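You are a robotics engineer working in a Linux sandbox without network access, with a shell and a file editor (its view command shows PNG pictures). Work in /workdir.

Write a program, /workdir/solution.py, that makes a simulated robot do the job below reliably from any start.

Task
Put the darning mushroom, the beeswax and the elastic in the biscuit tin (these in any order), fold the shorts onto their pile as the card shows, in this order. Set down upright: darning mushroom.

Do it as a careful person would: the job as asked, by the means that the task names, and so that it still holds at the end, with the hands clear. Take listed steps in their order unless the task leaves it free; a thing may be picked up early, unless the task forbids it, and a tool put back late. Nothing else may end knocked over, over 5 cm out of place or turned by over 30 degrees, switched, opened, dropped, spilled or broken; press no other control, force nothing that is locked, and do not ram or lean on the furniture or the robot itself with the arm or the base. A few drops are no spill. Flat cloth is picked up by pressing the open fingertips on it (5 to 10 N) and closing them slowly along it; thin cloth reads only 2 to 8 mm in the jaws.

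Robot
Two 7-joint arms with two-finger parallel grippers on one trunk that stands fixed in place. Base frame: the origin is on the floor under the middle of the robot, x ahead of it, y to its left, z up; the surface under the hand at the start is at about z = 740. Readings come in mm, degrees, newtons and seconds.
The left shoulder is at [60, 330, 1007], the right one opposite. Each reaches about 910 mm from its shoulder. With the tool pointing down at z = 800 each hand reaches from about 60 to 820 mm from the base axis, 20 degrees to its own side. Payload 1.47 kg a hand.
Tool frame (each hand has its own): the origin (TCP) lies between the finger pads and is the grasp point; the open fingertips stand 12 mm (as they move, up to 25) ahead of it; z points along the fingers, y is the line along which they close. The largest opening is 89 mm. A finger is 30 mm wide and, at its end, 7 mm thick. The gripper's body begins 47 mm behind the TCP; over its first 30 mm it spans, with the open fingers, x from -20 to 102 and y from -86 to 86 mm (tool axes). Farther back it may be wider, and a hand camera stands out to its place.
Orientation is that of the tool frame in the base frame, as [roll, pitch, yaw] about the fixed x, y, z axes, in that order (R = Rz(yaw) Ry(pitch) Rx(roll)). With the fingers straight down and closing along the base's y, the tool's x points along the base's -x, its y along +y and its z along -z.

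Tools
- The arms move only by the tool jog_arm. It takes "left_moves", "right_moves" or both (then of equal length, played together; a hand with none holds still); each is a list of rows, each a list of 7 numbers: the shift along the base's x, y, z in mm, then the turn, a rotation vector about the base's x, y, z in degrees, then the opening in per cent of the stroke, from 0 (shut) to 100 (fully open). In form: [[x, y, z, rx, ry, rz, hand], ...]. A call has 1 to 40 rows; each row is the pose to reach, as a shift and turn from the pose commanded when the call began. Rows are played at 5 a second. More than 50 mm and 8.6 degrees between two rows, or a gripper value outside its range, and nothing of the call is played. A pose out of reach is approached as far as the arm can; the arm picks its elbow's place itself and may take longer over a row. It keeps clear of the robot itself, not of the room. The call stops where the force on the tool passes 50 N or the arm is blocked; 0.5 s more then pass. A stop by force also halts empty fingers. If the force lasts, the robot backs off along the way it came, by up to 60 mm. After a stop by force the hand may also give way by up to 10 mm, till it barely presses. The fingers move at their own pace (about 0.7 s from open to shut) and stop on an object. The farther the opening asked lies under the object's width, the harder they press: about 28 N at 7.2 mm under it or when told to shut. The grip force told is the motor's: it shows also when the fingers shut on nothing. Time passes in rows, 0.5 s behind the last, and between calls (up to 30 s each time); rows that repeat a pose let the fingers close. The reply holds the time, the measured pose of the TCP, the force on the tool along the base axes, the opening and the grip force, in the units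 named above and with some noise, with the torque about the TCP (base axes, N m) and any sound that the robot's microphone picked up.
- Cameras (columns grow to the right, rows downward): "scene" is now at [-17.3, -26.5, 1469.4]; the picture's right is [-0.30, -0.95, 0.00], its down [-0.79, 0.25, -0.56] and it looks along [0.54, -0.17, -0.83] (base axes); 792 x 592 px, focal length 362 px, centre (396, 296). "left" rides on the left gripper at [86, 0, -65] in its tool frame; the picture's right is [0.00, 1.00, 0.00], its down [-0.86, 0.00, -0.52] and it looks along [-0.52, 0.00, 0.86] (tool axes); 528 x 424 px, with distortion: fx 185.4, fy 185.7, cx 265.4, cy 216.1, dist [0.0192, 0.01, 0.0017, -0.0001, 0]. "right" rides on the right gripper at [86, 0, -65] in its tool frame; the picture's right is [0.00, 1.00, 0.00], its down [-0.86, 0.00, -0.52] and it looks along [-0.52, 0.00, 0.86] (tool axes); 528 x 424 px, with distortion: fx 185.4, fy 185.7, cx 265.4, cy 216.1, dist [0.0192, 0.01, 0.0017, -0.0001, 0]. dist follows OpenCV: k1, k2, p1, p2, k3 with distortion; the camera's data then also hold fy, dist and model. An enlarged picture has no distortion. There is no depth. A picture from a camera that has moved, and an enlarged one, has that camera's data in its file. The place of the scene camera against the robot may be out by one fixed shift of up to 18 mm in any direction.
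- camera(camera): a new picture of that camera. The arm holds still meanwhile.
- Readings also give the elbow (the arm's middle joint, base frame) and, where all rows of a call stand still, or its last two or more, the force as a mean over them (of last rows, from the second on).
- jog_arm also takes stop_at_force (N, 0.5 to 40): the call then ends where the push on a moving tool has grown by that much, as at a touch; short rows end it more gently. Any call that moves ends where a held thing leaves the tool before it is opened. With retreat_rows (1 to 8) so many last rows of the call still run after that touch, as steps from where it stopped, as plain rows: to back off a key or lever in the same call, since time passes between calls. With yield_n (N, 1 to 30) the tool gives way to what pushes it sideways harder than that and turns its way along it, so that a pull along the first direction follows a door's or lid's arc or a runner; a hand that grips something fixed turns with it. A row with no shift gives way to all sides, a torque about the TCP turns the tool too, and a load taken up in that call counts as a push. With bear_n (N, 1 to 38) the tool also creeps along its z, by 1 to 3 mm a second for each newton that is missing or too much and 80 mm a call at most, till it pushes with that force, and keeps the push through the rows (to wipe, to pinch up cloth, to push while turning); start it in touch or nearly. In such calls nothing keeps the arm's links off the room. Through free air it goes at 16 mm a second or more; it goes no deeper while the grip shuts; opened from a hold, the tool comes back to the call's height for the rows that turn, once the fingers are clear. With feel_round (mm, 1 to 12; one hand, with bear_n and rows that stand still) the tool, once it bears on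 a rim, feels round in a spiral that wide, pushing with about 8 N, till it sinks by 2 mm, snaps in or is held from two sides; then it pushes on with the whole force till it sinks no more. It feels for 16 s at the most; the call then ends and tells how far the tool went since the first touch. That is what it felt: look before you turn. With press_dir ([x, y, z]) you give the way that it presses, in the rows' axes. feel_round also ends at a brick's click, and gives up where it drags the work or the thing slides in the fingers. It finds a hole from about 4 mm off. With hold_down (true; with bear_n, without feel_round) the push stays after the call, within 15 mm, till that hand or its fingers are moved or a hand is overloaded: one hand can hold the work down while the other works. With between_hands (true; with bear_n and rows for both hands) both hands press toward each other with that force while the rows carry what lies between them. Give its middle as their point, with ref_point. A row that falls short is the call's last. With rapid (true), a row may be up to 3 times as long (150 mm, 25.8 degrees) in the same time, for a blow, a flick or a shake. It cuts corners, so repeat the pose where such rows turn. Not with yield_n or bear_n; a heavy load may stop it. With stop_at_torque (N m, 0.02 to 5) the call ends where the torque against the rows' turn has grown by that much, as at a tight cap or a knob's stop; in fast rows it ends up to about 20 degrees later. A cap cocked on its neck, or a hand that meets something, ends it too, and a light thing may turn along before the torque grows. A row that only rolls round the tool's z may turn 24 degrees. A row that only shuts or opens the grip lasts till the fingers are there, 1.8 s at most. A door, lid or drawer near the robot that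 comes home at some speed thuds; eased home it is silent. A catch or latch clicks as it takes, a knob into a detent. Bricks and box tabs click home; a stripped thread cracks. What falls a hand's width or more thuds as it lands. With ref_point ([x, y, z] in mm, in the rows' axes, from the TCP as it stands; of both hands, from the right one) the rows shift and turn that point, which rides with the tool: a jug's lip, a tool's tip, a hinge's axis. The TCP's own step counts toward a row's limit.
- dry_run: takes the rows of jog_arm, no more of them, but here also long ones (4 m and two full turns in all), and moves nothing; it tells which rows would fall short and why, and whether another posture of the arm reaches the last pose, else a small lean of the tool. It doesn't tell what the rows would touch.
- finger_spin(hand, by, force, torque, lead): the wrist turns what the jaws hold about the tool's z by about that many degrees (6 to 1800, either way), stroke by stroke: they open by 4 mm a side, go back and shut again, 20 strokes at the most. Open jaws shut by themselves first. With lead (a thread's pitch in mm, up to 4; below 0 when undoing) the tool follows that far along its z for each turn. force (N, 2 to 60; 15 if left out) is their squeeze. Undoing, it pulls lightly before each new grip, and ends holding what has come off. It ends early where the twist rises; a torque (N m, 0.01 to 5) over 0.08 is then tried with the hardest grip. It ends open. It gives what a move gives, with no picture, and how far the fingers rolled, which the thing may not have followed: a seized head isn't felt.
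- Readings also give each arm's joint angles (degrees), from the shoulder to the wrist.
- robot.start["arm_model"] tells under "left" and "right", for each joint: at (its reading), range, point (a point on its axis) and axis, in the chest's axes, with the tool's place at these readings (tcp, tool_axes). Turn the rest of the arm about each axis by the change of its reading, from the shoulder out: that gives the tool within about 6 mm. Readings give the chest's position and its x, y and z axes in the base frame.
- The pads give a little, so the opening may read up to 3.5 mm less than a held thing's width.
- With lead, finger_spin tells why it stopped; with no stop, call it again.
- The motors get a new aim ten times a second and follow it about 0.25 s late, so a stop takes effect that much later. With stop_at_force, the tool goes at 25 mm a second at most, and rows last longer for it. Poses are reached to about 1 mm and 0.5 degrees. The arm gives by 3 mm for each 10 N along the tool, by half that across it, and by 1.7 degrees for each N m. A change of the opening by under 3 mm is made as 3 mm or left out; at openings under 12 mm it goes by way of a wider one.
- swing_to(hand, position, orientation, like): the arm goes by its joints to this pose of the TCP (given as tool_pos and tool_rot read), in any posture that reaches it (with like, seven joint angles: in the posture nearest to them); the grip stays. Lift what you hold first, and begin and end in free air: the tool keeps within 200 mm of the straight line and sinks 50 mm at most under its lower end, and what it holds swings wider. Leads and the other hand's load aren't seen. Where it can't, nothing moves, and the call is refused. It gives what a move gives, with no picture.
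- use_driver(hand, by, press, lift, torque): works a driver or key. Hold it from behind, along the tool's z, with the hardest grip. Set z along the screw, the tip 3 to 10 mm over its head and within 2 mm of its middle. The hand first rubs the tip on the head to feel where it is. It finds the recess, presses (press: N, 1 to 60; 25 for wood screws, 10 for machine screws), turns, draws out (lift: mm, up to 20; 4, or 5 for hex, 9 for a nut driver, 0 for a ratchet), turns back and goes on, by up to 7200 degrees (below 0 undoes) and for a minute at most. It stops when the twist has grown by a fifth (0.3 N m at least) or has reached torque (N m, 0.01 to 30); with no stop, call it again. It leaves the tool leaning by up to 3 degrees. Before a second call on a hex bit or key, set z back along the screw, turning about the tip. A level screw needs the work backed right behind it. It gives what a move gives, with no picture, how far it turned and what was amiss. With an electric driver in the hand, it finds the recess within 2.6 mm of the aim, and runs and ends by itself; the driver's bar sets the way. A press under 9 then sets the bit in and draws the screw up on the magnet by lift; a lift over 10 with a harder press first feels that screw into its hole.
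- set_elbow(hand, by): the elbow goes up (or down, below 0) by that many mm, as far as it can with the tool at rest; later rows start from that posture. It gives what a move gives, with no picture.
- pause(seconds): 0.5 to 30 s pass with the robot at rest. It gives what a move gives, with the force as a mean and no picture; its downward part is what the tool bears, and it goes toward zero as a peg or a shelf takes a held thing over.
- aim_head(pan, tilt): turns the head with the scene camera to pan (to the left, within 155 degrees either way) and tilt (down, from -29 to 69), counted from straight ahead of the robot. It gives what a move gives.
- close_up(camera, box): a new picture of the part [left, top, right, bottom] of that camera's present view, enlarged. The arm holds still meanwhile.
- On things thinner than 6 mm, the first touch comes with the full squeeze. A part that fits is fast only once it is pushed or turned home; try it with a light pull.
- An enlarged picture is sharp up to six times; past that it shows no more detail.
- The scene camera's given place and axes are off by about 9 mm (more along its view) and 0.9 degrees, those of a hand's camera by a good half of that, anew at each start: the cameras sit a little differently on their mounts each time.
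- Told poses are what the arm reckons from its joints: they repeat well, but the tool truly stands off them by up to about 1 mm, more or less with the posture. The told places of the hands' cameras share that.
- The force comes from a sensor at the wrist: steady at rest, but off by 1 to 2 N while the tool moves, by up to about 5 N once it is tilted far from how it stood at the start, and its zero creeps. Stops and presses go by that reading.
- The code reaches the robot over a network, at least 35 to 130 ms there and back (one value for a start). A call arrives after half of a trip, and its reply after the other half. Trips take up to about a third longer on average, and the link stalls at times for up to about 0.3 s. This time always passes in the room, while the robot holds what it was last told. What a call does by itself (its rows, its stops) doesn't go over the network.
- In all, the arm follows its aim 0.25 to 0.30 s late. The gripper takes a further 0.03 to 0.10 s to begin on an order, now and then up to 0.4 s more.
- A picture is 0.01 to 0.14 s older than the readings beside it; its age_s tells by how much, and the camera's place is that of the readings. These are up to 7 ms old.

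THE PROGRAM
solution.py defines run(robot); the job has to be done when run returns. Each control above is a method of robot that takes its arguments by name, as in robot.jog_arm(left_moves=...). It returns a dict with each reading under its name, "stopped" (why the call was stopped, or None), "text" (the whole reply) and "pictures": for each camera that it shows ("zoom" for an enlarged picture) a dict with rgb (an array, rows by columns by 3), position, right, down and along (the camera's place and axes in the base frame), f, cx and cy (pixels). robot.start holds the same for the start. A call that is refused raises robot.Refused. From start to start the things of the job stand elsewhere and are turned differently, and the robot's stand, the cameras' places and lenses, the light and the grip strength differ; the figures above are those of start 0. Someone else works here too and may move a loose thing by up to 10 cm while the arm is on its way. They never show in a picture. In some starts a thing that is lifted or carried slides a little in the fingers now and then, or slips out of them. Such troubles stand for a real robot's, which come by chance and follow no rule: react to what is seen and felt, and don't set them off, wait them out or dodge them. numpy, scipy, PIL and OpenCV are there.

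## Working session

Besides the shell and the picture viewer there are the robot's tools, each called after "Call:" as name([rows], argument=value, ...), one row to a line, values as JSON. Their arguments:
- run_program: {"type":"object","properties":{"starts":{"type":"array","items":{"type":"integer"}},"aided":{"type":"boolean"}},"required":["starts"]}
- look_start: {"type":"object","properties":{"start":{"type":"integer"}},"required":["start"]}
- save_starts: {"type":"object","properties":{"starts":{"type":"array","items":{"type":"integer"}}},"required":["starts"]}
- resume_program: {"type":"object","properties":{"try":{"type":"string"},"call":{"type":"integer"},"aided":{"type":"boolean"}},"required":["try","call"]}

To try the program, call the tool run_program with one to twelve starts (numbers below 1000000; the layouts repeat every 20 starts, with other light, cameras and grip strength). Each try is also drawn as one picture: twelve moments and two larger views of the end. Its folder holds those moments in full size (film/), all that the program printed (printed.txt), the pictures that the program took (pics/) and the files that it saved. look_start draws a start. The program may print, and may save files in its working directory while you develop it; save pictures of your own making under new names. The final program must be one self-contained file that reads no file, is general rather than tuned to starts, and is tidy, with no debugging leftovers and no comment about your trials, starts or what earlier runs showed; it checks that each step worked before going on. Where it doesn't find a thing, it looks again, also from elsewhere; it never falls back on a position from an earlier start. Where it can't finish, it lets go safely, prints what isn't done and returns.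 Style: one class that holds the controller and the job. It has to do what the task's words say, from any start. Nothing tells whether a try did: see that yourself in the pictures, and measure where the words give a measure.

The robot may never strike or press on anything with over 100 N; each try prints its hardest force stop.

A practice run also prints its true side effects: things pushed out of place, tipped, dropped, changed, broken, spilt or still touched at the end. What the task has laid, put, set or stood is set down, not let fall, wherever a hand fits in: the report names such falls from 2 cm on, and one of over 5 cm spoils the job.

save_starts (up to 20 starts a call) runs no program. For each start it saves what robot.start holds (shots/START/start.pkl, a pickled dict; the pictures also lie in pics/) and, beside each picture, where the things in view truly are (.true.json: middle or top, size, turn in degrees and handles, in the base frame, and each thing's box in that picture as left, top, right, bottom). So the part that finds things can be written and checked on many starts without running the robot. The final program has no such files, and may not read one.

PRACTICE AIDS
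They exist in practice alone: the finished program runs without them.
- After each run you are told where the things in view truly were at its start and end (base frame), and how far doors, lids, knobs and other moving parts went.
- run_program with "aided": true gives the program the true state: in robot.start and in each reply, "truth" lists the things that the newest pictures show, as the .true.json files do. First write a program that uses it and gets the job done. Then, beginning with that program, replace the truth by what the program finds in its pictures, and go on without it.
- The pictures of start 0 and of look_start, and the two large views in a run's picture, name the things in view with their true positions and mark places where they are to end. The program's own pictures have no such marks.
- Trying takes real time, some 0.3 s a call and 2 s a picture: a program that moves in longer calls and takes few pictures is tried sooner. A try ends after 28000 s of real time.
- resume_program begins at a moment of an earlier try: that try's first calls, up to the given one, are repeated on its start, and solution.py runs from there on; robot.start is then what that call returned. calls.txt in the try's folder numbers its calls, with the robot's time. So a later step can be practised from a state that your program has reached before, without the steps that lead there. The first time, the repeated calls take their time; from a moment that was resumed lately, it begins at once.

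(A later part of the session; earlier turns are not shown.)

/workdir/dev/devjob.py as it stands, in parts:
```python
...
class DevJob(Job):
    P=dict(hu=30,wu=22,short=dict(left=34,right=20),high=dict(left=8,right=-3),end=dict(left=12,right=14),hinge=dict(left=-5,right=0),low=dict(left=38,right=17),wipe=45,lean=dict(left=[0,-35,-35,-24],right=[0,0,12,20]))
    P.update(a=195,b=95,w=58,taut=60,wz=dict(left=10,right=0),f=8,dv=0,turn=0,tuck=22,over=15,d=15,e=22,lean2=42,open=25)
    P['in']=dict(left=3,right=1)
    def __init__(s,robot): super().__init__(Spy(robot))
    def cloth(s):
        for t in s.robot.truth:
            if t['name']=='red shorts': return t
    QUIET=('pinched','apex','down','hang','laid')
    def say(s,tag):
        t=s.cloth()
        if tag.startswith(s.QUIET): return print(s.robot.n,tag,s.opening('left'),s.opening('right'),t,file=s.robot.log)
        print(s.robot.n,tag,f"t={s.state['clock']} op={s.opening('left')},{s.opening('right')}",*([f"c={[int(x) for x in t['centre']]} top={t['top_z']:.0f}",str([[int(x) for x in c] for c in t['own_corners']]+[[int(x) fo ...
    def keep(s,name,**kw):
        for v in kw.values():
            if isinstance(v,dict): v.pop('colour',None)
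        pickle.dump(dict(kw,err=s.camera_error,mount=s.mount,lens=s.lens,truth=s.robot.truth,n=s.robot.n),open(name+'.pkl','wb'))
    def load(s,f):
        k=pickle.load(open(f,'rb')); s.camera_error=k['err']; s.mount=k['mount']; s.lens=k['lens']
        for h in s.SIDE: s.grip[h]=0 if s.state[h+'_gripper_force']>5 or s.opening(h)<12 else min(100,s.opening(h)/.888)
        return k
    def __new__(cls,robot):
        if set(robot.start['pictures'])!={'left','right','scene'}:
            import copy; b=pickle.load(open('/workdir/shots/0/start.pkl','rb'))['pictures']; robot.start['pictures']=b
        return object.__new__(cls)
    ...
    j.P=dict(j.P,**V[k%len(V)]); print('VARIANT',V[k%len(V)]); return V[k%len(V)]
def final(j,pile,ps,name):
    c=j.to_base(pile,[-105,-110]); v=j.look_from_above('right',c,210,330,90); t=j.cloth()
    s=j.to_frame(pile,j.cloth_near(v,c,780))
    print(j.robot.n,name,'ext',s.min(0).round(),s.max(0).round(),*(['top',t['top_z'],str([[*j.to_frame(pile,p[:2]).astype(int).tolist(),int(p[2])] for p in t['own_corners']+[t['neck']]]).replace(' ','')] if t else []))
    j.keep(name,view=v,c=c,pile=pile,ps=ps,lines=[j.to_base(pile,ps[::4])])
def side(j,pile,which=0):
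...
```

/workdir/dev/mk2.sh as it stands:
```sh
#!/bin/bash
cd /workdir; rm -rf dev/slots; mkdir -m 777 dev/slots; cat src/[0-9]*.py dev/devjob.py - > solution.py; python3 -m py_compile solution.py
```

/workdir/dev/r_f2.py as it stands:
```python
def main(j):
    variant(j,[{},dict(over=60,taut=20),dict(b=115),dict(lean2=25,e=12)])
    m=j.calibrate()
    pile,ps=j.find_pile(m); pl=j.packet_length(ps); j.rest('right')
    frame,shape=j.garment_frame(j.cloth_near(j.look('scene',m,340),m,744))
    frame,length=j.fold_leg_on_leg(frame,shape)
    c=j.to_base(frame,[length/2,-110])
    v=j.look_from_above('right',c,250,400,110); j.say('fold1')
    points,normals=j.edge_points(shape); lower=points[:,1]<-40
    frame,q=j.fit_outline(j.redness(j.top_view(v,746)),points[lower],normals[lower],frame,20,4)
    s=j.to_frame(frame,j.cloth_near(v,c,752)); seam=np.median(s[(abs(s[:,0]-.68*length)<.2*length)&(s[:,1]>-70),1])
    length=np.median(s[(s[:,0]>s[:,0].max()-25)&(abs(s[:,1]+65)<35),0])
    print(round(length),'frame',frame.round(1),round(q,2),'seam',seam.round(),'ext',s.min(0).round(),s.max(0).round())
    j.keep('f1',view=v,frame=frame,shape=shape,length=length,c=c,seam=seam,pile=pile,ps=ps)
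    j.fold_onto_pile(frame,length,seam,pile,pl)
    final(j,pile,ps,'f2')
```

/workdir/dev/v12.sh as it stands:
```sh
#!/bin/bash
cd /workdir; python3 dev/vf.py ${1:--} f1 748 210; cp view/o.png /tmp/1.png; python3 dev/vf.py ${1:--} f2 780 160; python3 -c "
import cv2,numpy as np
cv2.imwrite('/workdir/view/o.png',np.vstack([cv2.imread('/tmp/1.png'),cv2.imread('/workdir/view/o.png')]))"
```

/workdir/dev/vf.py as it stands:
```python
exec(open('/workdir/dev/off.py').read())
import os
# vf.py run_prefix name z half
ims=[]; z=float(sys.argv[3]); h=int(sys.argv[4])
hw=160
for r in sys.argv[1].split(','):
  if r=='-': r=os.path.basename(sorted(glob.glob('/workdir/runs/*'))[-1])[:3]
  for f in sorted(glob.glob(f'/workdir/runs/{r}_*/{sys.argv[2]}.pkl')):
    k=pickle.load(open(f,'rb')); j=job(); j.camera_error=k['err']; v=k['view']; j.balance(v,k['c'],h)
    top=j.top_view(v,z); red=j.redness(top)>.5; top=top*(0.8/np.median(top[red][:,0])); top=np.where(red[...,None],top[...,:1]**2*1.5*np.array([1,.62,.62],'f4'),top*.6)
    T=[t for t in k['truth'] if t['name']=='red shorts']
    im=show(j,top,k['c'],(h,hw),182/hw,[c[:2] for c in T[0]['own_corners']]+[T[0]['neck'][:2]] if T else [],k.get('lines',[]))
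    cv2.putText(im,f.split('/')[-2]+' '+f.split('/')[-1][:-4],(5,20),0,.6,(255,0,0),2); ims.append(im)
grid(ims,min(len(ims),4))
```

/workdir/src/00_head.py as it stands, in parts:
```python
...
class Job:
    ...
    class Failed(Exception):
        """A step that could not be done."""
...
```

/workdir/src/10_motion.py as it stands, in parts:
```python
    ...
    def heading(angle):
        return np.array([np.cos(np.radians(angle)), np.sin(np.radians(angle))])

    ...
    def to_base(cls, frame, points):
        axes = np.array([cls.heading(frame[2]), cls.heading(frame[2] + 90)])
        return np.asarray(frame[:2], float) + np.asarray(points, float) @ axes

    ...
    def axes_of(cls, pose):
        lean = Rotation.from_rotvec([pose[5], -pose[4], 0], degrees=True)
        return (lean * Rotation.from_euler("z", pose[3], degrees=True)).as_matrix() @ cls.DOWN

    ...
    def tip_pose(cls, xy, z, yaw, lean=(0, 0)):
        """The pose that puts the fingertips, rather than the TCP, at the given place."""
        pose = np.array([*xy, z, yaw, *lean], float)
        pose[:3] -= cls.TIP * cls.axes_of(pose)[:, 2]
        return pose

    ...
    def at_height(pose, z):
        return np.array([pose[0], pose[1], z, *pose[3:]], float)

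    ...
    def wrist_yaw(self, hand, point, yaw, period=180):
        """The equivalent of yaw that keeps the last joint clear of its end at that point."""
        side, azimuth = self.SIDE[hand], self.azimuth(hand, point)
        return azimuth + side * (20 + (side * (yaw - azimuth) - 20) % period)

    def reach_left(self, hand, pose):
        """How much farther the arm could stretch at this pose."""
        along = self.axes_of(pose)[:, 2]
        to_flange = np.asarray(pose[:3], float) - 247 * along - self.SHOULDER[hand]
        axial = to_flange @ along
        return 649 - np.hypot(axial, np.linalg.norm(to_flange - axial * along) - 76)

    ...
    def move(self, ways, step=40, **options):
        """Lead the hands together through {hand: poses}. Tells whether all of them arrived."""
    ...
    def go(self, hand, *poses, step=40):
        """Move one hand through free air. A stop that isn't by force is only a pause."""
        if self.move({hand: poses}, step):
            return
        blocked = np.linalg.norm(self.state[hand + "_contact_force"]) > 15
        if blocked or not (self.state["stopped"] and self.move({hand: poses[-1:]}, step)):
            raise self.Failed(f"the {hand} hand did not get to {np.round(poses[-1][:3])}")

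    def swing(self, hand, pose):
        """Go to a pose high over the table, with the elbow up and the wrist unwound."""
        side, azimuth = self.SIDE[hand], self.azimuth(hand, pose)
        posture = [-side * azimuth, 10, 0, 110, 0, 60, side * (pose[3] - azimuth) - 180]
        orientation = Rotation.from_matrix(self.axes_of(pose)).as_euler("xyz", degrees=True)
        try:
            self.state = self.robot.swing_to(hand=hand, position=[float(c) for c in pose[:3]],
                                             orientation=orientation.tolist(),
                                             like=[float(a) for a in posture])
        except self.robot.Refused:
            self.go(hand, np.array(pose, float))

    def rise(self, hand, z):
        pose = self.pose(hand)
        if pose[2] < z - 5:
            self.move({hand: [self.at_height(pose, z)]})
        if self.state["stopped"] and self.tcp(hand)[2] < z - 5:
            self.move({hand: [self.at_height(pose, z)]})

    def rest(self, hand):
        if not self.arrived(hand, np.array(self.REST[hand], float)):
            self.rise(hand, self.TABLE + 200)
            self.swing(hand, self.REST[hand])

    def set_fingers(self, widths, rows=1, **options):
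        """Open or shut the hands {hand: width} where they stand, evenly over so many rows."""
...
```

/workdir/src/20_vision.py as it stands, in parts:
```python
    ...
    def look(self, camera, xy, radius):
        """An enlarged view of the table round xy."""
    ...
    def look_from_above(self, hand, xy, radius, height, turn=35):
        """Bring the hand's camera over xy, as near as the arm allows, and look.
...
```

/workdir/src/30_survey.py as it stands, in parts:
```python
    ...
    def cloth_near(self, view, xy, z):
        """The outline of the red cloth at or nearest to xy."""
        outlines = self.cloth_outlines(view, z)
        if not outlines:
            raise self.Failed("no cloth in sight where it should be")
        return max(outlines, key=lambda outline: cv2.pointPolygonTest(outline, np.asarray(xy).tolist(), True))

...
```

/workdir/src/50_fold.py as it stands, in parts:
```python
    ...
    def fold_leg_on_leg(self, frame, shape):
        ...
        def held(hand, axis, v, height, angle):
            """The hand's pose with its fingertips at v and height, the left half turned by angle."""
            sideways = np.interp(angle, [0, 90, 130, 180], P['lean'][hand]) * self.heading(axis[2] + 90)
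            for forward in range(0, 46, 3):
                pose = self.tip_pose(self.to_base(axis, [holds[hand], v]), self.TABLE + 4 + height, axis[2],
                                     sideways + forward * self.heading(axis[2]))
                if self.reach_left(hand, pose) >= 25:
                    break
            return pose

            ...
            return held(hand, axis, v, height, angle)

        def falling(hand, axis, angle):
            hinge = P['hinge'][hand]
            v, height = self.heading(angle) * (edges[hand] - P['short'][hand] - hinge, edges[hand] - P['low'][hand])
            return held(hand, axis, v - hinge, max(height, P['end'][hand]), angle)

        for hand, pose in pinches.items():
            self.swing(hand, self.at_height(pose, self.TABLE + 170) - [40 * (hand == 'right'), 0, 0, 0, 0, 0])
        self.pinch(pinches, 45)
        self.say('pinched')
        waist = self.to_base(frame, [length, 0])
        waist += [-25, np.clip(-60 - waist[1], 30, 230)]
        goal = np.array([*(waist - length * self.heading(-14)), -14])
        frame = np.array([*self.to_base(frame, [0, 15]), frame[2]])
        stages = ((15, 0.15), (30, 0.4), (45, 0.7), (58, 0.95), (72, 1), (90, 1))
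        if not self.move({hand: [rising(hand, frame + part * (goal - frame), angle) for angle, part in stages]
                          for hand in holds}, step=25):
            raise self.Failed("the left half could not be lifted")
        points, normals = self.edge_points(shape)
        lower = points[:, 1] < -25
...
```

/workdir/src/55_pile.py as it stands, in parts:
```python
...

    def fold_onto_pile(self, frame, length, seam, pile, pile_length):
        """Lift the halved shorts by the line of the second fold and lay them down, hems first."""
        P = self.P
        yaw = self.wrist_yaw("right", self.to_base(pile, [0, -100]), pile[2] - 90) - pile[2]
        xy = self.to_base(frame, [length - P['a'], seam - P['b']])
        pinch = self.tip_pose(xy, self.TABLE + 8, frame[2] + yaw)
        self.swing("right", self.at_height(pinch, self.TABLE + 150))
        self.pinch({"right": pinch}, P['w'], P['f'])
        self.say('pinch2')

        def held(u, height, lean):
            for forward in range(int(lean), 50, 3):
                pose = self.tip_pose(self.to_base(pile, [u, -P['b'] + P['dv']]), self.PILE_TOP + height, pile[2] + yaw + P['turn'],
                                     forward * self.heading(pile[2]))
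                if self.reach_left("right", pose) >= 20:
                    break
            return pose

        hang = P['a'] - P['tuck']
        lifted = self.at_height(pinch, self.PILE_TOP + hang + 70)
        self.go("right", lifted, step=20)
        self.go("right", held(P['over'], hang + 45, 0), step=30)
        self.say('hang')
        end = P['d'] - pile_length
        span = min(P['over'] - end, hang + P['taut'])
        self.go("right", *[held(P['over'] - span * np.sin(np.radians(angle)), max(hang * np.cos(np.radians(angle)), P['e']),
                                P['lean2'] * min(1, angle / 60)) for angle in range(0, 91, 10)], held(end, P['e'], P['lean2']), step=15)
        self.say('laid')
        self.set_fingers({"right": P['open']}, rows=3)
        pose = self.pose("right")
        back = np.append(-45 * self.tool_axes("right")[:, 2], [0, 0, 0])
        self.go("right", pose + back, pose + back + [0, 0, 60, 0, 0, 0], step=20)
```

Call:
run_program(starts=[13,33,53,73], aided=true)

```text
start 13: the program ran to its end; ended at 112 s after 52 calls; force stops 0; side effects: none; picture: runs/020_start13/film.png
truly, at the start (base frame, mm): darning mushroom middle [368.0, 395.0, 768.0], turned 82.0 degrees; biscuit tin top [595.0, 255.0, 744.0], turned -90.0 degrees; beeswax middle [451.0, 305.0, 750.0], turned 122.0 degrees; elastic middle [339.0, 233.0, 753.0], turned 135.0 degrees; red shorts middle [559.0, -130.0, 743.0], its own corners (two of the hem, then the upper outer ends) [[378.0, 110.0, 748.0], [378.0, -370.0, 748.0], [742.0, -278.0, 748.0], [741.0, 15.0, 752.0]], the middle of its top edge [742.0, -130.0, 742.0], 100% lying open; biscuit tin middle [595.0, 255.0, 757.0], turned -90.0 degrees
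truly, at the end (base frame, mm): darning mushroom middle [368.0, 395.0, 768.0], turned 82.0 degrees; biscuit tin top [595.0, 255.0, 744.0], turned -90.0 degrees; beeswax middle [451.0, 305.0, 750.0], turned 122.0 degrees; elastic middle [339.0, 233.0, 753.0], turned 135.0 degrees; red shorts middle [603.0, -513.0, 787.0], its own corners (two of the hem, then the upper outer ends) [[613.0, -559.0, 772.0], [648.0, -602.0, 772.0], [682.0, -598.0, 775.0], [677.0, -600.0, 795.0]], the middle of its top edge [744.0, -479.0, 786.0], 28% lying open; folded red shorts middle [606.0, -533.0, 763.0], turned -114.0 degrees; folded red shorts middle [599.0, -519.0, 747.0], turned -117.0 degrees; biscuit tin middle [595.0, 255.0, 757.0], turned -90.0 degrees
VARIANT {}
39 fold1 t=77.8 op=30.4,29.6 c=[542, -145, 746] top=769 [[359,-265,753],[353,-266,742],[719,-189,744],[719,-183,762],[726,-48,753]]
360 frame [363.4 -34.4  -1.2] 0.96 seam -9.0 ext [   1. -237.] [365.  -7.]
44 pinch2 t=88.8 op=30.4,9.2 c=[544, -144, 747] top=780 [[377,-254,755],[366,-258,742],[706,-193,744],[705,-188,764],[716,-54,757]]
52 f2 ext [-217. -217.] [ 2. -2.] top 818.0 [[-88,-136,772],[-39,-161,772],[-9,-144,775],[-13,-148,795],[0,-10,786]]

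start 33: the program ran to its end; ended at 115 s after 52 calls; force stops 0; side effects: none; picture: runs/020_start33/film.png
truly, at the start (base frame, mm): darning mushroom middle [368.0, 395.0, 768.0], turned 82.0 degrees; biscuit tin top [595.0, 255.0, 744.0], turned -90.0 degrees; beeswax middle [451.0, 305.0, 750.0], turned 122.0 degrees; elastic middle [339.0, 233.0, 753.0], turned 135.0 degrees; red shorts middle [559.0, -130.0, 743.0], its own corners (two of the hem, then the upper outer ends) [[378.0, 110.0, 748.0], [378.0, -370.0, 748.0], [742.0, -278.0, 748.0], [741.0, 14.0, 752.0]], the middle of its top edge [742.0, -130.0, 742.0], 100% lying open; biscuit tin middle [595.0, 255.0, 757.0], turned -90.0 degrees
truly, at the end (base frame, mm): darning mushroom middle [368.0, 395.0, 768.0], turned 82.0 degrees; biscuit tin top [595.0, 255.0, 744.0], turned -90.0 degrees; beeswax middle [451.0, 305.0, 750.0], turned 122.0 degrees; elastic middle [339.0, 233.0, 753.0], turned 135.0 degrees; red shorts middle [609.0, -514.0, 784.0], its own corners (two of the hem, then the upper outer ends) [[609.0, -592.0, 772.0], [663.0, -631.0, 763.0], [710.0, -598.0, 772.0], [671.0, -603.0, 799.0]], the middle of its top edge [746.0, -491.0, 797.0], 31% lying open; folded red shorts middle [606.0, -533.0, 763.0], turned -114.0 degrees; folded red shorts middle [599.0, -520.0, 747.0], turned -117.0 degrees; biscuit tin middle [595.0, 255.0, 757.0], turned -90.0 degrees
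VARIANT {'lean2': 25, 'e': 12}
39 fold1 t=83.1 op=30.4,29.9 c=[539, -147, 746] top=770 [[357,-261,756],[349,-265,742],[715,-193,744],[714,-182,767],[724,-52,752]]
361 frame [361.  -33.1  -1.5] 0.9 seam -9.0 ext [   2. -238.] [367.  -7.]
44 pinch2 t=93.5 op=30.4,10.9 c=[541, -146, 747] top=772 [[372,-238,763],[358,-258,743],[705,-195,745],[702,-185,769],[716,-58,758]]
52 f2 ext [-225. -219.] [12. -3.] top 813.0 [[-79,-170,772],[-14,-184,763],[15,-135,772],[-18,-155,799],[5,-23,797]]

start 53: the program ran to its end; ended at 108 s after 52 calls; force stops 0; side effects: none; picture: runs/020_start53/film.png
truly, at the start (base frame, mm): darning mushroom middle [368.0, 395.0, 768.0], turned 82.0 degrees; biscuit tin top [595.0, 255.0, 744.0], turned -90.0 degrees; beeswax middle [451.0, 305.0, 750.0], turned 122.0 degrees; elastic middle [339.0, 233.0, 753.0], turned 135.0 degrees; red shorts middle [559.0, -130.0, 743.0], its own corners (two of the hem, then the upper outer ends) [[378.0, 110.0, 748.0], [378.0, -370.0, 748.0], [742.0, -278.0, 748.0], [741.0, 14.0, 752.0]], the middle of its top edge [742.0, -130.0, 742.0], 100% lying open; biscuit tin middle [595.0, 255.0, 757.0], turned -90.0 degrees
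truly, at the end (base frame, mm): darning mushroom middle [368.0, 395.0, 768.0], turned 82.0 degrees; biscuit tin top [595.0, 255.0, 744.0], turned -90.0 degrees; beeswax middle [451.0, 305.0, 750.0], turned 122.0 degrees; elastic middle [339.0, 233.0, 753.0], turned 135.0 degrees; red shorts middle [605.0, -512.0, 785.0], its own corners (two of the hem, then the upper outer ends) [[619.0, -585.0, 772.0], [645.0, -627.0, 769.0], [684.0, -595.0, 775.0], [684.0, -590.0, 792.0]], the middle of its top edge [744.0, -467.0, 783.0], 29% lying open; folded red shorts middle [606.0, -533.0, 763.0], turned -114.0 degrees; folded red shorts middle [599.0, -520.0, 747.0], turned -117.0 degrees; biscuit tin middle [595.0, 255.0, 757.0], turned -90.0 degrees
VARIANT {'over': 60, 'taut': 20}
!! 32 left hand out of reach, approached as far as the arm can: row 2 (row 2: joint 1 at its end (1 is at the shoulder); short by 12.0 mm and 0.0 degrees)
39 fold1 t=75.9 op=29.9,29.9 c=[535, -140, 746] top=769 [[353,-249,762],[344,-257,743],[712,-187,744],[710,-176,762],[720,-44,751]]
362 frame [357.7 -20.7  -2.5] 0.88 seam -10.0 ext [   2. -241.] [368.  -7.]
44 pinch2 t=85.4 op=29.9,7.2 c=[538, -139, 747] top=778 [[374,-239,763],[362,-247,746],[699,-188,745],[696,-180,762],[710,-48,755]]
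52 f2 ext [-221. -220.] [-2. -0.] top 814.0 [[-75,-160,772],[-34,-188,769],[-11,-143,775],[-13,-138,792],[-7,-2,783]]

start 73: the program ran to its end; ended at 113 s after 52 calls; force stops 0; side effects: none; picture: runs/020_start73/film.png
truly, at the start (base frame, mm): darning mushroom middle [368.0, 395.0, 768.0], turned 82.0 degrees; biscuit tin top [595.0, 255.0, 744.0], turned -90.0 degrees; beeswax middle [451.0, 305.0, 750.0], turned 122.0 degrees; elastic middle [339.0, 233.0, 753.0], turned 135.0 degrees; red shorts middle [559.0, -130.0, 743.0], its own corners (two of the hem, then the upper outer ends) [[378.0, 110.0, 748.0], [378.0, -370.0, 748.0], [742.0, -278.0, 748.0], [741.0, 14.0, 752.0]], the middle of its top edge [742.0, -130.0, 742.0], 100% lying open; biscuit tin middle [595.0, 255.0, 757.0], turned -90.0 degrees
truly, at the end (base frame, mm): darning mushroom middle [368.0, 395.0, 768.0], turned 82.0 degrees; biscuit tin top [595.0, 255.0, 744.0], turned -90.0 degrees; beeswax middle [451.0, 305.0, 750.0], turned 122.0 degrees; elastic middle [339.0, 233.0, 753.0], turned 135.0 degrees; red shorts middle [598.0, -522.0, 784.0], its own corners (two of the hem, then the upper outer ends) [[560.0, -593.0, 779.0], [611.0, -652.0, 768.0], [668.0, -618.0, 774.0], [663.0, -611.0, 803.0]], the middle of its top edge [744.0, -507.0, 789.0], 30% lying open; folded red shorts middle [606.0, -533.0, 763.0], turned -114.0 degrees; folded red shorts middle [599.0, -520.0, 747.0], turned -117.0 degrees; biscuit tin middle [595.0, 255.0, 757.0], turned -90.0 degrees
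VARIANT {'b': 115}
39 fold1 t=80.7 op=30.0,30.4 c=[541, -146, 746] top=769 [[359,-264,755],[349,-263,742],[717,-191,744],[718,-185,765],[726,-50,752]]
363 frame [358.8 -34.9  -1.2] 0.88 seam -10.0 ext [   0. -240.] [368.  -8.]
44 pinch2 t=90.5 op=30.0,9.6 c=[543, -148, 747] top=779 [[384,-256,759],[366,-262,743],[704,-199,745],[698,-190,772],[718,-64,759]]
52 f2 ext [-225. -221.] [13. -3.] top 811.0 [[-122,-190,779],[-51,-223,768],[-13,-169,774],[-20,-165,803],[11,-37,789]]
```

```bash
cd /workdir && dev/v12.sh; grep -h "jog_arm" runs/020_start13/log.txt | grep " l \[" | sed 's/F\[[^]]*\]//g; s/rt=[0-9]*//' | cut -c1-130
```

```text
23 jog_arm 37.6  {} l [408.5, 102.5, 787.5]  o44.7 g0.1 [49, 9, -16, 139, 5, 31, -150] e[134, 265, 1288] r [708.5, 13.9, 786.4]  o
24 jog_arm 39.6  {'stop_at_force': 3} l [408.3, 101.5, 766.1]  o44.7 g0.0 [48, 13, -14, 140, 7, 27, -152] e[145, 252, 1280] stoppe
26 jog_arm 49.2  {'bear_n': 7, 'press_dir': [0, 0, -1]} l [410.2, 101.6, 767.5]  o7.1 g6.0 [48, 12, -14, 140, 7, 27, -152] e[146, 
27 jog_arm 50.3  {} l [410.2, 101.6, 767.5]  o7.1 g5.5 [48, 12, -14, 140, 7, 27, -152] e[146, 253, 1281] r [709.8, 13.6, 770.1]  o
28 jog_arm 54.0  {} l [395.1, 32.9, 989.8]  o2.3 g27.9 [99, -29, -65, 133, 7, 47, -163] e[129, 447, 1271] r [689.3, -53.4, 890.5] 
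30 jog_arm 60.8  {} l [384.5, -221.1, 777.8]  o2.3 g27.6 [80, 40, -26, 101, 60, 32, -168] e[120, 109, 1198] r [693.6, -170.2, 779.
31 jog_arm 63.7  {} l [384.2, -221.2, 777.7]  o30.4 g0.1 [80, 40, -26, 101, 60, 32, -168] e[120, 109, 1198] r [693.5, -171.3, 779.
32 jog_arm 66.0  {} l [382.9, -266.2, 787.6]  o30.4 g0.0 [81, 45, -26, 92, 56, 35, -161] e[119, 93, 1178] r [691.5, -215.5, 779.4]
34 jog_arm 69.2  {} l [383.4, -265.7, 850.2]  o30.4 g0.1 [84, 40, -31, 92, 51, 41, -155] e[110, 110, 1203] 
35 jog_arm 71.0  {} l [382.8, -116.2, 949.5]  o30.4 g0.1 [92, 7, -44, 119, 32, 41, -154] e[93, 253, 1293] 
```

View /workdir/view/o.png

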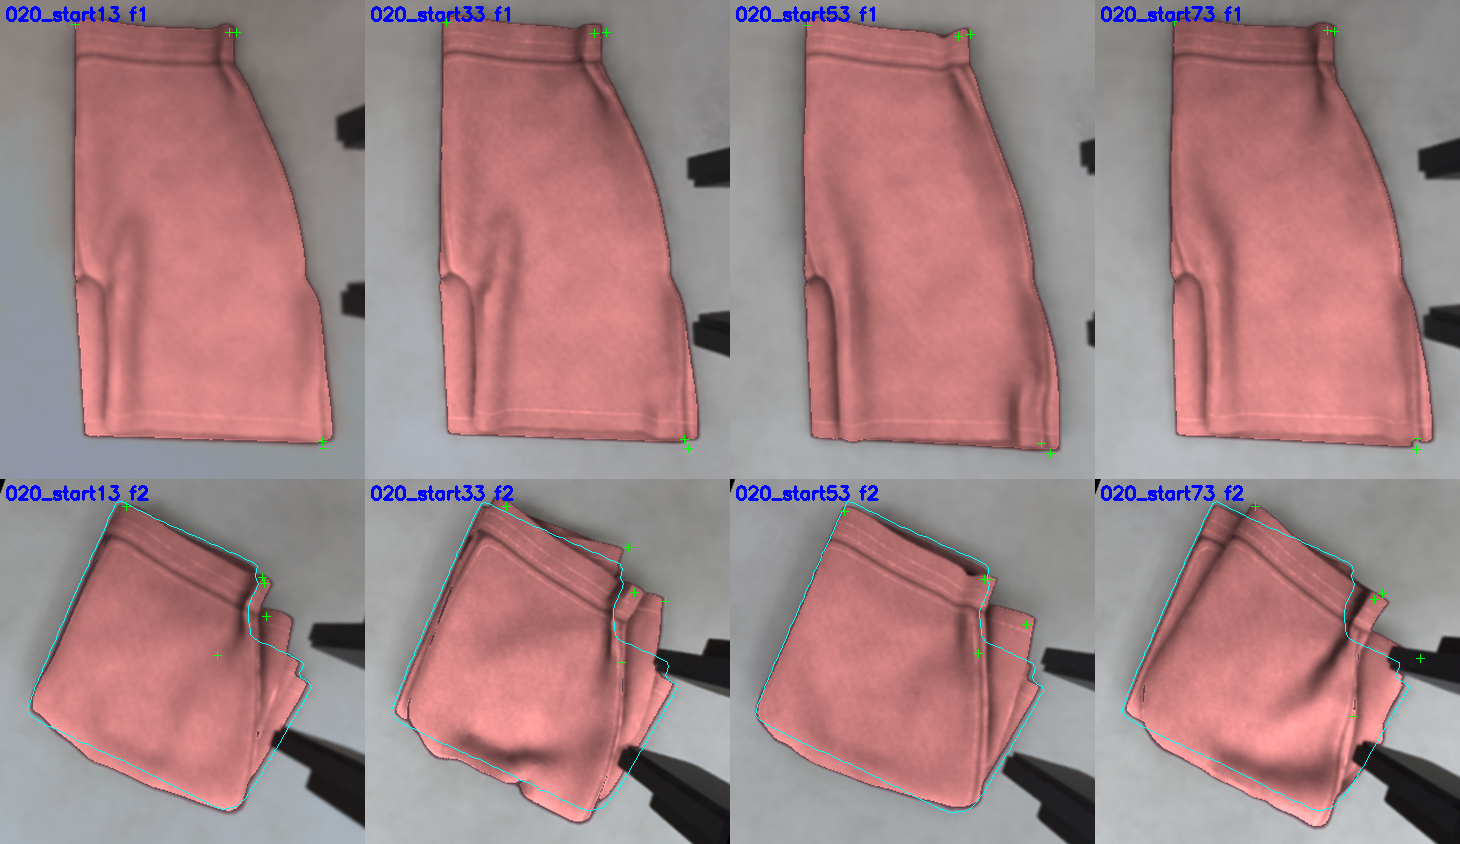

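```bash
cd /workdir && cp src/55_pile.py dev/old_55.py && python3 - <<'E'
p='src/55_pile.py'; s=open(p).read()
a=s.index("    def fold_onto_pile")
s=s[:a]+'''    def fold_onto_pile(self, frame, length, seam, pile, pile_length):
        """Hang the halved shorts by the waistband, drape the legs on the pile and the rest back over them."""
        P = self.P
        yaw = self.wrist_yaw("right", self.to_base(pile, [0, -100]), pile[2] - 90) - pile[2]
        pinch = self.tip_pose(self.to_base(frame, [length - P['a'], seam - P['b']]), self.TABLE + 8, frame[2] + yaw)
        self.swing("right", self.at_height(pinch, self.TABLE + 110))
        self.pinch({"right": pinch}, P['w'], P['f'])
        self.say('pinch2')

        def held(u, height):
            for lean in range(0, 60, 3):
                pose = self.tip_pose(self.to_base(pile, [u, -P['b'] + P['dv']]), self.PILE_TOP + height, pile[2] + yaw + P['turn'],
                                     lean * self.heading(pile[2]))
                if self.reach_left("right", pose) >= 20:
                    break
            return pose

        tuck = P['a'] + P['w'] / 2
        hang, upper = length - tuck, pile_length - tuck - P['r']
        hems = length - 2 * pile_length - P['loop']
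        lifted = self.tip_pose(self.to_base(frame, [length / 2, seam - P['b']]), self.PILE_TOP + hang + 30, frame[2] + yaw)
        self.go("right", lifted, step=25)
        self.go("right", held(hems + 25, hang + 30), step=25)
        self.say('hanging')
        if P.get('pics'): self.look('scene', self.to_base(pile, [0, -100]), 420)
        self.go("right", held(hems - 10, hang - 10), held(-pile_length - P['lead'], upper + 20), step=15)
        self.say('draped')
        if P.get('pics'): self.look('scene', self.to_base(pile, [0, -100]), 420)
        self.go("right", *[held(-tuck - upper * (1 - np.sin(np.radians(angle))), P['e'] + upper * np.cos(np.radians(angle)))
                           for angle in range(0, 91, 15)], step=15)
        self.say('laid')
        pose = self.pose("right")
        ahead = np.array([*self.heading(pile[2]), 0, 0, 0, 0])
        self.set_fingers({"right": P['open']}, rows=3)
        self.move({"right": [pose + P['wipe2'] * ahead]}, step=15)
        self.rise("right", self.PILE_TOP + 120)

'''
open(p,'w').write(s)
p='src/50_fold.py'; s=open(p).read()
s=s.replace("waist += [-25, np.clip","waist += [np.clip(760 - waist[0], -85, -25), np.clip")
open(p,'w').write(s)
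p='dev/devjob.py'; s=open(p).read()
s=s.replace("a=195,b=95,","a=35,b=85,r=10,loop=15,lead=25,wipe2=35,").replace("e=22,","e=18,").replace("open=25","open=30").replace("'hang','laid'","'laid'")
open(p,'w').write(s)
p='dev/r_f2.py'; s=open(p).read()
s=s.replace("[{},dict(over=60,taut=20),dict(b=115),dict(lean2=25,e=12)]","[dict(pics=1),dict(a=5,w=50,pics=1),dict(a=45,w=66),dict(a=15,w=58)]")
open(p,'w').write(s)
E
dev/mk2.sh < dev/r_f2.py
```

```text
(no output)
```

Call:
run_program(starts=[13,33,53,73], aided=true)

```text
start 13: the program ran to its end; ended at 62 s after 31 calls; force stops 0; side effects: school shorts is still touched; picture: runs/021_start13/film.png
truly, at the start (base frame, mm): darning mushroom middle [368.0, 395.0, 768.0], turned 82.0 degrees; biscuit tin top [595.0, 255.0, 744.0], turned -90.0 degrees; beeswax middle [451.0, 305.0, 750.0], turned 122.0 degrees; elastic middle [339.0, 233.0, 753.0], turned 135.0 degrees; red shorts middle [559.0, -130.0, 743.0], its own corners (two of the hem, then the upper outer ends) [[378.0, 110.0, 748.0], [378.0, -370.0, 748.0], [742.0, -278.0, 748.0], [741.0, 15.0, 752.0]], the middle of its top edge [742.0, -130.0, 742.0], 100% lying open; biscuit tin middle [595.0, 255.0, 757.0], turned -90.0 degrees
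truly, at the end (base frame, mm): darning mushroom middle [368.0, 395.0, 768.0], turned 82.0 degrees; biscuit tin top [595.0, 255.0, 744.0], turned -90.0 degrees; beeswax middle [451.0, 305.0, 750.0], turned 122.0 degrees; elastic middle [339.0, 233.0, 753.0], turned 135.0 degrees; red shorts middle [545.0, -142.0, 747.0], its own corners (two of the hem, then the upper outer ends) [[360.0, -228.0, 762.0], [357.0, -265.0, 745.0], [721.0, -188.0, 745.0], [719.0, -154.0, 758.0]], the middle of its top edge [728.0, -46.0, 753.0], 50% lying open; card middle [880.0, -24.0, 873.0], turned -89.0 degrees; folded red shorts middle [606.0, -533.0, 763.0], turned -114.0 degrees; folded red shorts middle [599.0, -519.0, 747.0], turned -117.0 degrees; biscuit tin middle [595.0, 255.0, 757.0], turned -90.0 degrees
VARIANT {'a': 5, 'w': 50, 'pics': 1}
REFUSED swing_to it found no way there; nothing moved
!! 30 left hand out of reach, approached as far as the arm can: row 22 (row 22: joint 1 at its end (1 is at the shoulder); short by 6.0 mm and 1.0 degrees)
FAILED the left half could not be laid over 30

start 33: the program ran to its end; ended at 117 s after 54 calls; force stops 0; side effects: none; picture: runs/021_start33/film.png
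truly, at the start (base frame, mm): darning mushroom middle [368.0, 395.0, 768.0], turned 82.0 degrees; biscuit tin top [595.0, 255.0, 744.0], turned -90.0 degrees; beeswax middle [451.0, 305.0, 750.0], turned 122.0 degrees; elastic middle [339.0, 233.0, 753.0], turned 135.0 degrees; red shorts middle [559.0, -130.0, 743.0], its own corners (two of the hem, then the upper outer ends) [[378.0, 110.0, 748.0], [378.0, -370.0, 748.0], [742.0, -278.0, 748.0], [741.0, 14.0, 752.0]], the middle of its top edge [742.0, -130.0, 742.0], 100% lying open; biscuit tin middle [595.0, 255.0, 757.0], turned -90.0 degrees
truly, at the end (base frame, mm): darning mushroom middle [368.0, 395.0, 768.0], turned 82.0 degrees; biscuit tin top [595.0, 255.0, 744.0], turned -90.0 degrees; beeswax middle [451.0, 305.0, 750.0], turned 122.0 degrees; elastic middle [339.0, 233.0, 753.0], turned 135.0 degrees; red shorts middle [636.0, -511.0, 791.0], its own corners (two of the hem, then the upper outer ends) [[594.0, -568.0, 776.0], [609.0, -554.0, 774.0], [691.0, -568.0, 781.0], [697.0, -595.0, 796.0]], the middle of its top edge [748.0, -461.0, 788.0], 22% lying open; folded red shorts middle [606.0, -533.0, 763.0], turned -114.0 degrees; folded red shorts middle [599.0, -520.0, 747.0], turned -117.0 degrees; biscuit tin middle [595.0, 255.0, 757.0], turned -90.0 degrees
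VARIANT {'a': 15, 'w': 58}
!! 32 left hand out of reach, approached as far as the arm can: row 2 (row 2: joint 1 at its end (1 is at the shoulder); short by 17.0 mm and 0.0 degrees)
39 fold1 t=80.5 op=30.4,29.9 c=[539, -147, 746] top=769 [[358,-263,756],[348,-264,742],[715,-193,745],[712,-176,769],[725,-52,752]]
361 frame [359.7 -34.3  -1.1] 0.89 seam -10.0 ext [   1. -240.] [368.  -8.]
44 pinch2 t=91.2 op=30.4,8.8 c=[560, -145, 746] top=776 [[379,-260,755],[368,-260,742],[732,-182,757],[727,-171,775],[746,-62,755]]
46 hanging t=100.1 op=30.4,8.3 c=[672, -528, 956] top=1136 [[596,-557,773],[609,-553,772],[695,-570,1116],[667,-579,1133],[742,-490,1119]]
47 draped t=104.3 op=30.4,8.3 c=[573, -488, 834] top=964 [[593,-568,777],[609,-554,774],[525,-495,944],[506,-501,961],[571,-418,948]]
54 f2 ext [-207. -218.] [11. 13.] top 832.0 [[-102,-153,776],[-94,-134,774],[-13,-115,781],[2,-137,796],[-4,5,788]]

start 53: the program ran to its end; ended at 119 s after 54 calls; force stops 0; side effects: none; picture: runs/021_start53/film.png
truly, at the start (base frame, mm): darning mushroom middle [368.0, 395.0, 768.0], turned 82.0 degrees; biscuit tin top [595.0, 255.0, 744.0], turned -90.0 degrees; beeswax middle [451.0, 305.0, 750.0], turned 122.0 degrees; elastic middle [339.0, 233.0, 753.0], turned 135.0 degrees; red shorts middle [559.0, -130.0, 743.0], its own corners (two of the hem, then the upper outer ends) [[378.0, 110.0, 748.0], [378.0, -370.0, 748.0], [742.0, -278.0, 748.0], [741.0, 14.0, 752.0]], the middle of its top edge [742.0, -130.0, 742.0], 100% lying open; biscuit tin middle [595.0, 255.0, 757.0], turned -90.0 degrees
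truly, at the end (base frame, mm): darning mushroom middle [368.0, 395.0, 768.0], turned 82.0 degrees; biscuit tin top [595.0, 255.0, 744.0], turned -90.0 degrees; beeswax middle [451.0, 305.0, 750.0], turned 122.0 degrees; elastic middle [339.0, 233.0, 753.0], turned 135.0 degrees; red shorts middle [621.0, -524.0, 787.0], its own corners (two of the hem, then the upper outer ends) [[587.0, -550.0, 774.0], [603.0, -562.0, 772.0], [660.0, -580.0, 787.0], [693.0, -578.0, 790.0]], the middle of its top edge [742.0, -472.0, 773.0], 25% lying open; folded red shorts middle [606.0, -533.0, 763.0], turned -114.0 degrees; folded red shorts middle [599.0, -520.0, 747.0], turned -117.0 degrees; biscuit tin middle [595.0, 255.0, 757.0], turned -90.0 degrees
VARIANT {'a': 45, 'w': 66}
!! 32 left hand out of reach, approached as far as the arm can: row 2 (row 2: joint 1 at its end (1 is at the shoulder); short by 11.0 mm and 0.0 degrees)
39 fold1 t=82.3 op=29.9,29.9 c=[537, -139, 746] top=770 [[351,-243,761],[348,-257,742],[715,-184,745],[710,-172,768],[722,-44,754]]
361 frame [360.1 -16.4  -2.8] 0.9 seam -13.0 ext [  -3. -242.] [368. -10.]
44 pinch2 t=93.3 op=29.9,10.7 c=[555, -137, 748] top=784 [[374,-235,761],[367,-253,743],[698,-177,746],[705,-157,755],[731,-65,749]]
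46 hanging t=101.8 op=29.9,8.4 c=[666, -528, 956] top=1107 [[591,-540,774],[602,-562,772],[671,-577,1058],[683,-572,1080],[738,-479,1065]]
47 draped t=106.1 op=29.9,8.4 c=[553, -493, 833] top=938 [[585,-550,777],[603,-562,772],[500,-502,887],[518,-492,905],[571,-414,895]]
54 f2 ext [-209. -223.] [-1.  4.] top 824.0 [[-117,-140,774],[-97,-144,772],[-38,-138,787],[-9,-123,790],[-6,-6,773]]

start 73: the program ran to its end; ended at 119 s after 56 calls; force stops 0; side effects: none; picture: runs/021_start73/film.png
truly, at the start (base frame, mm): darning mushroom middle [368.0, 395.0, 768.0], turned 82.0 degrees; biscuit tin top [595.0, 255.0, 744.0], turned -90.0 degrees; beeswax middle [451.0, 305.0, 750.0], turned 122.0 degrees; elastic middle [339.0, 233.0, 753.0], turned 135.0 degrees; red shorts middle [559.0, -130.0, 743.0], its own corners (two of the hem, then the upper outer ends) [[378.0, 110.0, 748.0], [378.0, -370.0, 748.0], [742.0, -278.0, 748.0], [741.0, 14.0, 752.0]], the middle of its top edge [742.0, -130.0, 742.0], 100% lying open; biscuit tin middle [595.0, 255.0, 757.0], turned -90.0 degrees
truly, at the end (base frame, mm): darning mushroom middle [368.0, 395.0, 768.0], turned 82.0 degrees; biscuit tin top [595.0, 255.0, 744.0], turned -90.0 degrees; beeswax middle [451.0, 305.0, 750.0], turned 122.0 degrees; elastic middle [339.0, 233.0, 753.0], turned 135.0 degrees; red shorts middle [625.0, -518.0, 790.0], its own corners (two of the hem, then the upper outer ends) [[588.0, -572.0, 774.0], [607.0, -552.0, 774.0], [681.0, -582.0, 786.0], [701.0, -585.0, 792.0]], the middle of its top edge [737.0, -465.0, 772.0], 22% lying open; folded red shorts middle [606.0, -533.0, 763.0], turned -114.0 degrees; folded red shorts middle [599.0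, -520.0, 747.0], turned -117.0 degrees; biscuit tin middle [595.0, 255.0, 757.0], turned -90.0 degrees
VARIANT {'pics': 1}
!! 32 left hand out of reach, approached as far as the arm can: row 2 (row 2: joint 1 at its end (1 is at the shoulder); short by 15.0 mm and 0.0 degrees)
39 fold1 t=83.2 op=30.4,29.6 c=[540, -143, 746] top=770 [[359,-265,755],[351,-264,742],[717,-188,745],[716,-176,767],[725,-47,752]]
360 frame [360.3 -27.7  -1.9] 0.87 seam -10.0 ext [   2. -244.] [366.  -8.]
44 pinch2 t=93.5 op=30.4,10.8 c=[555, -143, 747] top=774 [[379,-259,759],[364,-260,743],[714,-176,746],[719,-160,756],[735,-61,747]]
46 hanging t=101.6 op=30.4,10.0 c=[668, -526, 959] top=1117 [[593,-559,778],[607,-552,772],[681,-578,1088],[686,-573,1104],[739,-483,1083]]
48 draped t=106.0 op=30.4,9.6 c=[560, -491, 836] top=946 [[586,-573,779],[607,-552,774],[513,-499,912],[520,-492,927],[567,-406,905]]
56 f2 ext [-207. -219.] [ 9. -1.] top 825.0 [[-104,-159,774],[-95,-133,774],[-15,-131,786],[4,-125,792],[-11,-1,772]]
```

```bash
cd /workdir && python3 dev/vf.py - f2 780 160
```

```text
(no output)
```

View /workdir/view/o.png

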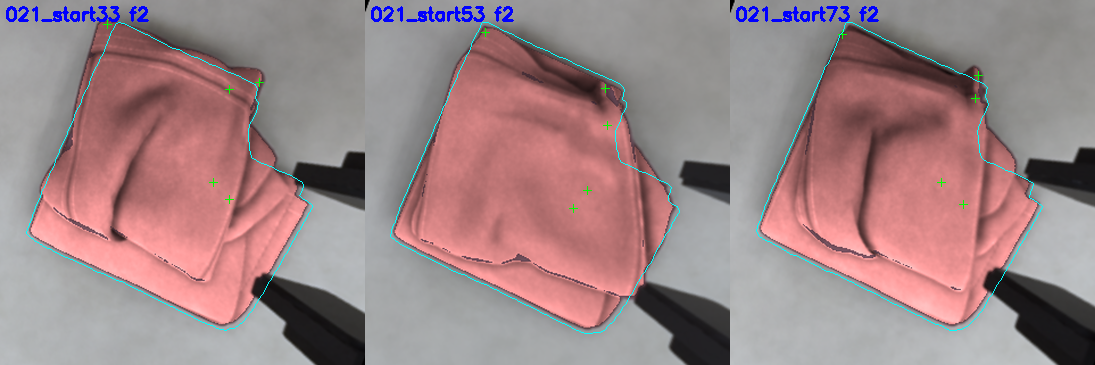

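```bash
cd /workdir && python3 - <<'E'
import pickle
s=pickle.load(open('shots/0/start.pkl','rb'))
print([ (j['range']) for j in s['arm_model']['left']['joints']] if 'joints' in s['arm_model']['left'] else str(s['arm_model']['left'])[:900])
E
for r in 021_start13 021_start73; do sed -n 14,26p runs/$r/log.txt | grep " l \[" | sed 's/F\[[^]]*\]//g; s/rt=[0-9]*//; s/ r \[.*//' | cut -c1-130; echo; done
```

```text
{'at': [60.75, -21.2, -21.7, 117.48, -7.78, 82.43, -138.57], 'range': [[-175.0, 175.0], [-116.0, 118.0], [-175.0, 175.0], [-3.0, 181.0], [-175.0, 175.0], [-95.0, 178.0], [-175.0, 175.0]], 'point': [[60.0, 330.0, 0.0], [60.0, 330.0, 0.0], [8.2, 422.4, 273.2], [47.4, 392.2, 290.8], [316.5, 168.8, 321.7], [316.5, 168.8, 321.7], [373.5, 118.5, 224.6]], 'axis': [[0.0, 0.0, -1.0], [0.8725, 0.4887, 0.0], [0.1767, -0.3155, -0.9323], [0.6422, 0.7548, -0.1337], [-0.7433, 0.6558, 0.1322], [0.6616, 0.7498, 0.0004], [0.0, -0.0006, 1.0]], 'slides': [False, False, False, False, False, False, False], 'tcp': [373.5, 118.6, 74.8], 'tool_axes': [[-1.0, -0.0002, 0.0], [-0.0002, 1.0, 0.0006], [0.0, 0.0006, -1.0]]}
23 jog_arm 39.1  {} l [408.7, 102.4, 787.4]  o44.7 g0.0 [50, 9, -16, 139, 5, 31, -150] e[135, 264, 1288]
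24 jog_arm 41.1  {'stop_at_force': 3} l [408.4, 101.9, 766.2]  o45.1 g0.4 [49, 13, -15, 139, 8, 27, -152] e[146, 251, 1281] stoppe
26 jog_arm 50.7  {'bear_n': 7, 'press_dir': [0, 0, -1]} l [411.1, 101.3, 767.4]  o7.1 g5.6 [48, 13, -15, 139, 8, 27, -152] e[147, 
27 jog_arm 51.8  {} l [411.1, 101.3, 767.4]  o7.1 g5.8 [48, 13, -15, 139, 8, 27, -152] e[147, 251, 1281]
28 jog_arm 55.5  {} l [395.4, 33.1, 988.5]  o2.3 g27.9 [100, -30, -65, 133, 6, 47, -163] e[130, 449, 1270]
30 jog_arm 62.1  {} l [389.6, -218.8, 783.2]  o2.3 g27.8 [175, -94, -90, 100, -97, 65, -85] e[355, 301, 981]

23 jog_arm 40.5  {} l [408.2, 105.5, 788.5]  o45.2 g0.0 [49, 8, -15, 140, 4, 30, -151] e[133, 268, 1288]
24 jog_arm 42.4  {'stop_at_force': 3} l [408.6, 105.2, 766.1]  o45.2 g0.3 [47, 12, -14, 140, 7, 27, -153] e[146, 254, 1281] stoppe
26 jog_arm 51.9  {'bear_n': 7, 'press_dir': [0, 0, -1]} l [410.5, 104.9, 768.0]  o6.0 g7.7 [47, 12, -14, 140, 6, 26, -152] e[145, 
27 jog_arm 53.0  {} l [410.5, 104.9, 768.1]  o6.0 g7.6 [47, 12, -14, 140, 6, 26, -152] e[145, 254, 1282]
28 jog_arm 56.8  {} l [393.7, 32.6, 990.1]  o2.4 g24.5 [100, -30, -65, 133, 6, 47, -163] e[130, 449, 1270]
30 jog_arm 63.3  {} l [381.0, -217.2, 776.3]  o2.4 g24.6 [175, -97, -89, 101, -99, 68, -86] e[354, 302, 967]
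31 jog_arm 70.7  {} l [381.1, -217.6, 776.8]  o30.4 g0.1 [175, -97, -89, 101, -99, 68, -85] e[354, 302, 967]
32 jog_arm 71.9  {} l [381.5, -217.3, 787.1]  o30.4 g0.0 [175, -96, -88, 101, -98, 68, -85] e[354, 302, 973]
```

```bash
cd /workdir && cp src/55_pile.py dev/old_55s.py && python3 - <<'E'
p='src/10_motion.py'; s=open(p).read()
s=s.replace('''    def swing(self, hand, pose):
        """Go to a pose high over the table, with the elbow up and the wrist unwound."""''','''    def swing(self, hand, pose, elbow_out=False):
        """Go to a pose high over the table, with the elbow up (or out) and the wrist unwound."""''')
s=s.replace('''        orientation = Rotation.from_matrix(self.axes_of(pose)).as_euler''','''        if elbow_out:
            posture[:3] = posture[0] - 85, 40, 85 * side
        orientation = Rotation.from_matrix(self.axes_of(pose)).as_euler''')
open(p,'w').write(s)
p='src/50_fold.py'; s=open(p).read()
s=s.replace("- [40 * (hand == 'right'), 0, 0, 0, 0, 0])","- [40 * (hand == 'right'), 0, 0, 0, 0, 0], hand == 'left')")
s=s.replace("self.TABLE + 4 + height, axis[2],\n","self.TABLE + 4 + height, pinches[hand][3],\n")
s+='''    def fold_hems_behind(self, frame, length, seam, packet):
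        """Lift the halved shorts by both ends of the second fold and lay them down on their hems."""
        P = self.P
        holds = {"left": seam - P['bl'], "right": seam - P['br']}
        line = length - packet - P['da']

        def held(hand, u, height, spread=0):
            side = self.SIDE[hand]
            xy = self.to_base(frame, [u, holds[hand] + side * spread])
            yaw = self.wrist_yaw(hand, xy, frame[2] - side * 90, 360)
            return self.tip_pose(xy, self.TABLE + height, yaw, P['l2'] * self.heading(frame[2] - side * 90))

        pinches = {hand: held(hand, line, 6) for hand in holds}
        for hand, pose in pinches.items():
            self.swing(hand, self.at_height(pose, self.TABLE + 140))
        self.pinch(pinches, P['w'], P['f'])
        self.say('pinch2')
        hang = packet + P['da'] - P['tuck']
        start = line + 90
        if not self.move({hand: [held(hand, line, 60, P['sp']), held(hand, start, hang + 30, P['sp'])] for hand in holds}, step=20):
            raise self.Failed("lift")
        self.say('hanging')
        if not self.move({hand: [held(hand, start - (hang + P['taut']) * np.sin(np.radians(angle)), max(hang * np.cos(np.radians(angle)), P['e']), P['sp'])
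                                 for angle in range(0, 91, 10)] for hand in holds}, step=15):
            raise self.Failed("lay")
        self.set_fingers({hand: P['open'] for hand in holds}, rows=3)
        for hand in holds:
            self.rise(hand, self.TABLE + 130)
        self.rest("left")
        return np.array([*self.to_base(frame, [start - P['taut'], seam]), frame[2]])

'''
open(p,'w').write(s)
p='dev/devjob.py'; s=open(p).read()
s=s.replace("    P['in']=","    P.update(bl=30,br=175,da=-10,l2=15,sp=2,taut=25,e=16)\n    P['in']=")
open(p,'w').write(s)
p='dev/r_f2.py'; s=open(p).read()
s=s.replace("[dict(pics=1),dict(a=5,w=50,pics=1),dict(a=45,w=66),dict(a=15,w=58)]","[{},dict(w=50,sp=5),dict(e=26,taut=45)]")
s=s[:s.index("    j.fold_onto_pile")]+"    f=j.fold_hems_behind(frame,length,seam,pl)\n    final(j,f,ps,'f2',752,pile=pile)\n"
open(p,'w').write(s)
p='dev/devjob.py'; s=open(p).read()
s=s.replace("def final(j,pile,ps,name):","def final(j,pile_,ps,name,z=780,pile=None):\n    real=pile_ if pile is None else pile; pile=pile_").replace("j.cloth_near(v,c,780)","j.cloth_near(v,c,z)").replace("c=c,pile=pile,ps=ps,lines","c=c,pile=real,at=pile,ps=ps,lines").replace("v=j.look_from_above('right',c,210,330,90); t=","v=j.look_from_above('right',c,210,370,90); t=")
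open(p,'w').write(s)
E
dev/mk2.sh < dev/r_f2.py
```

```text
(no output)
```

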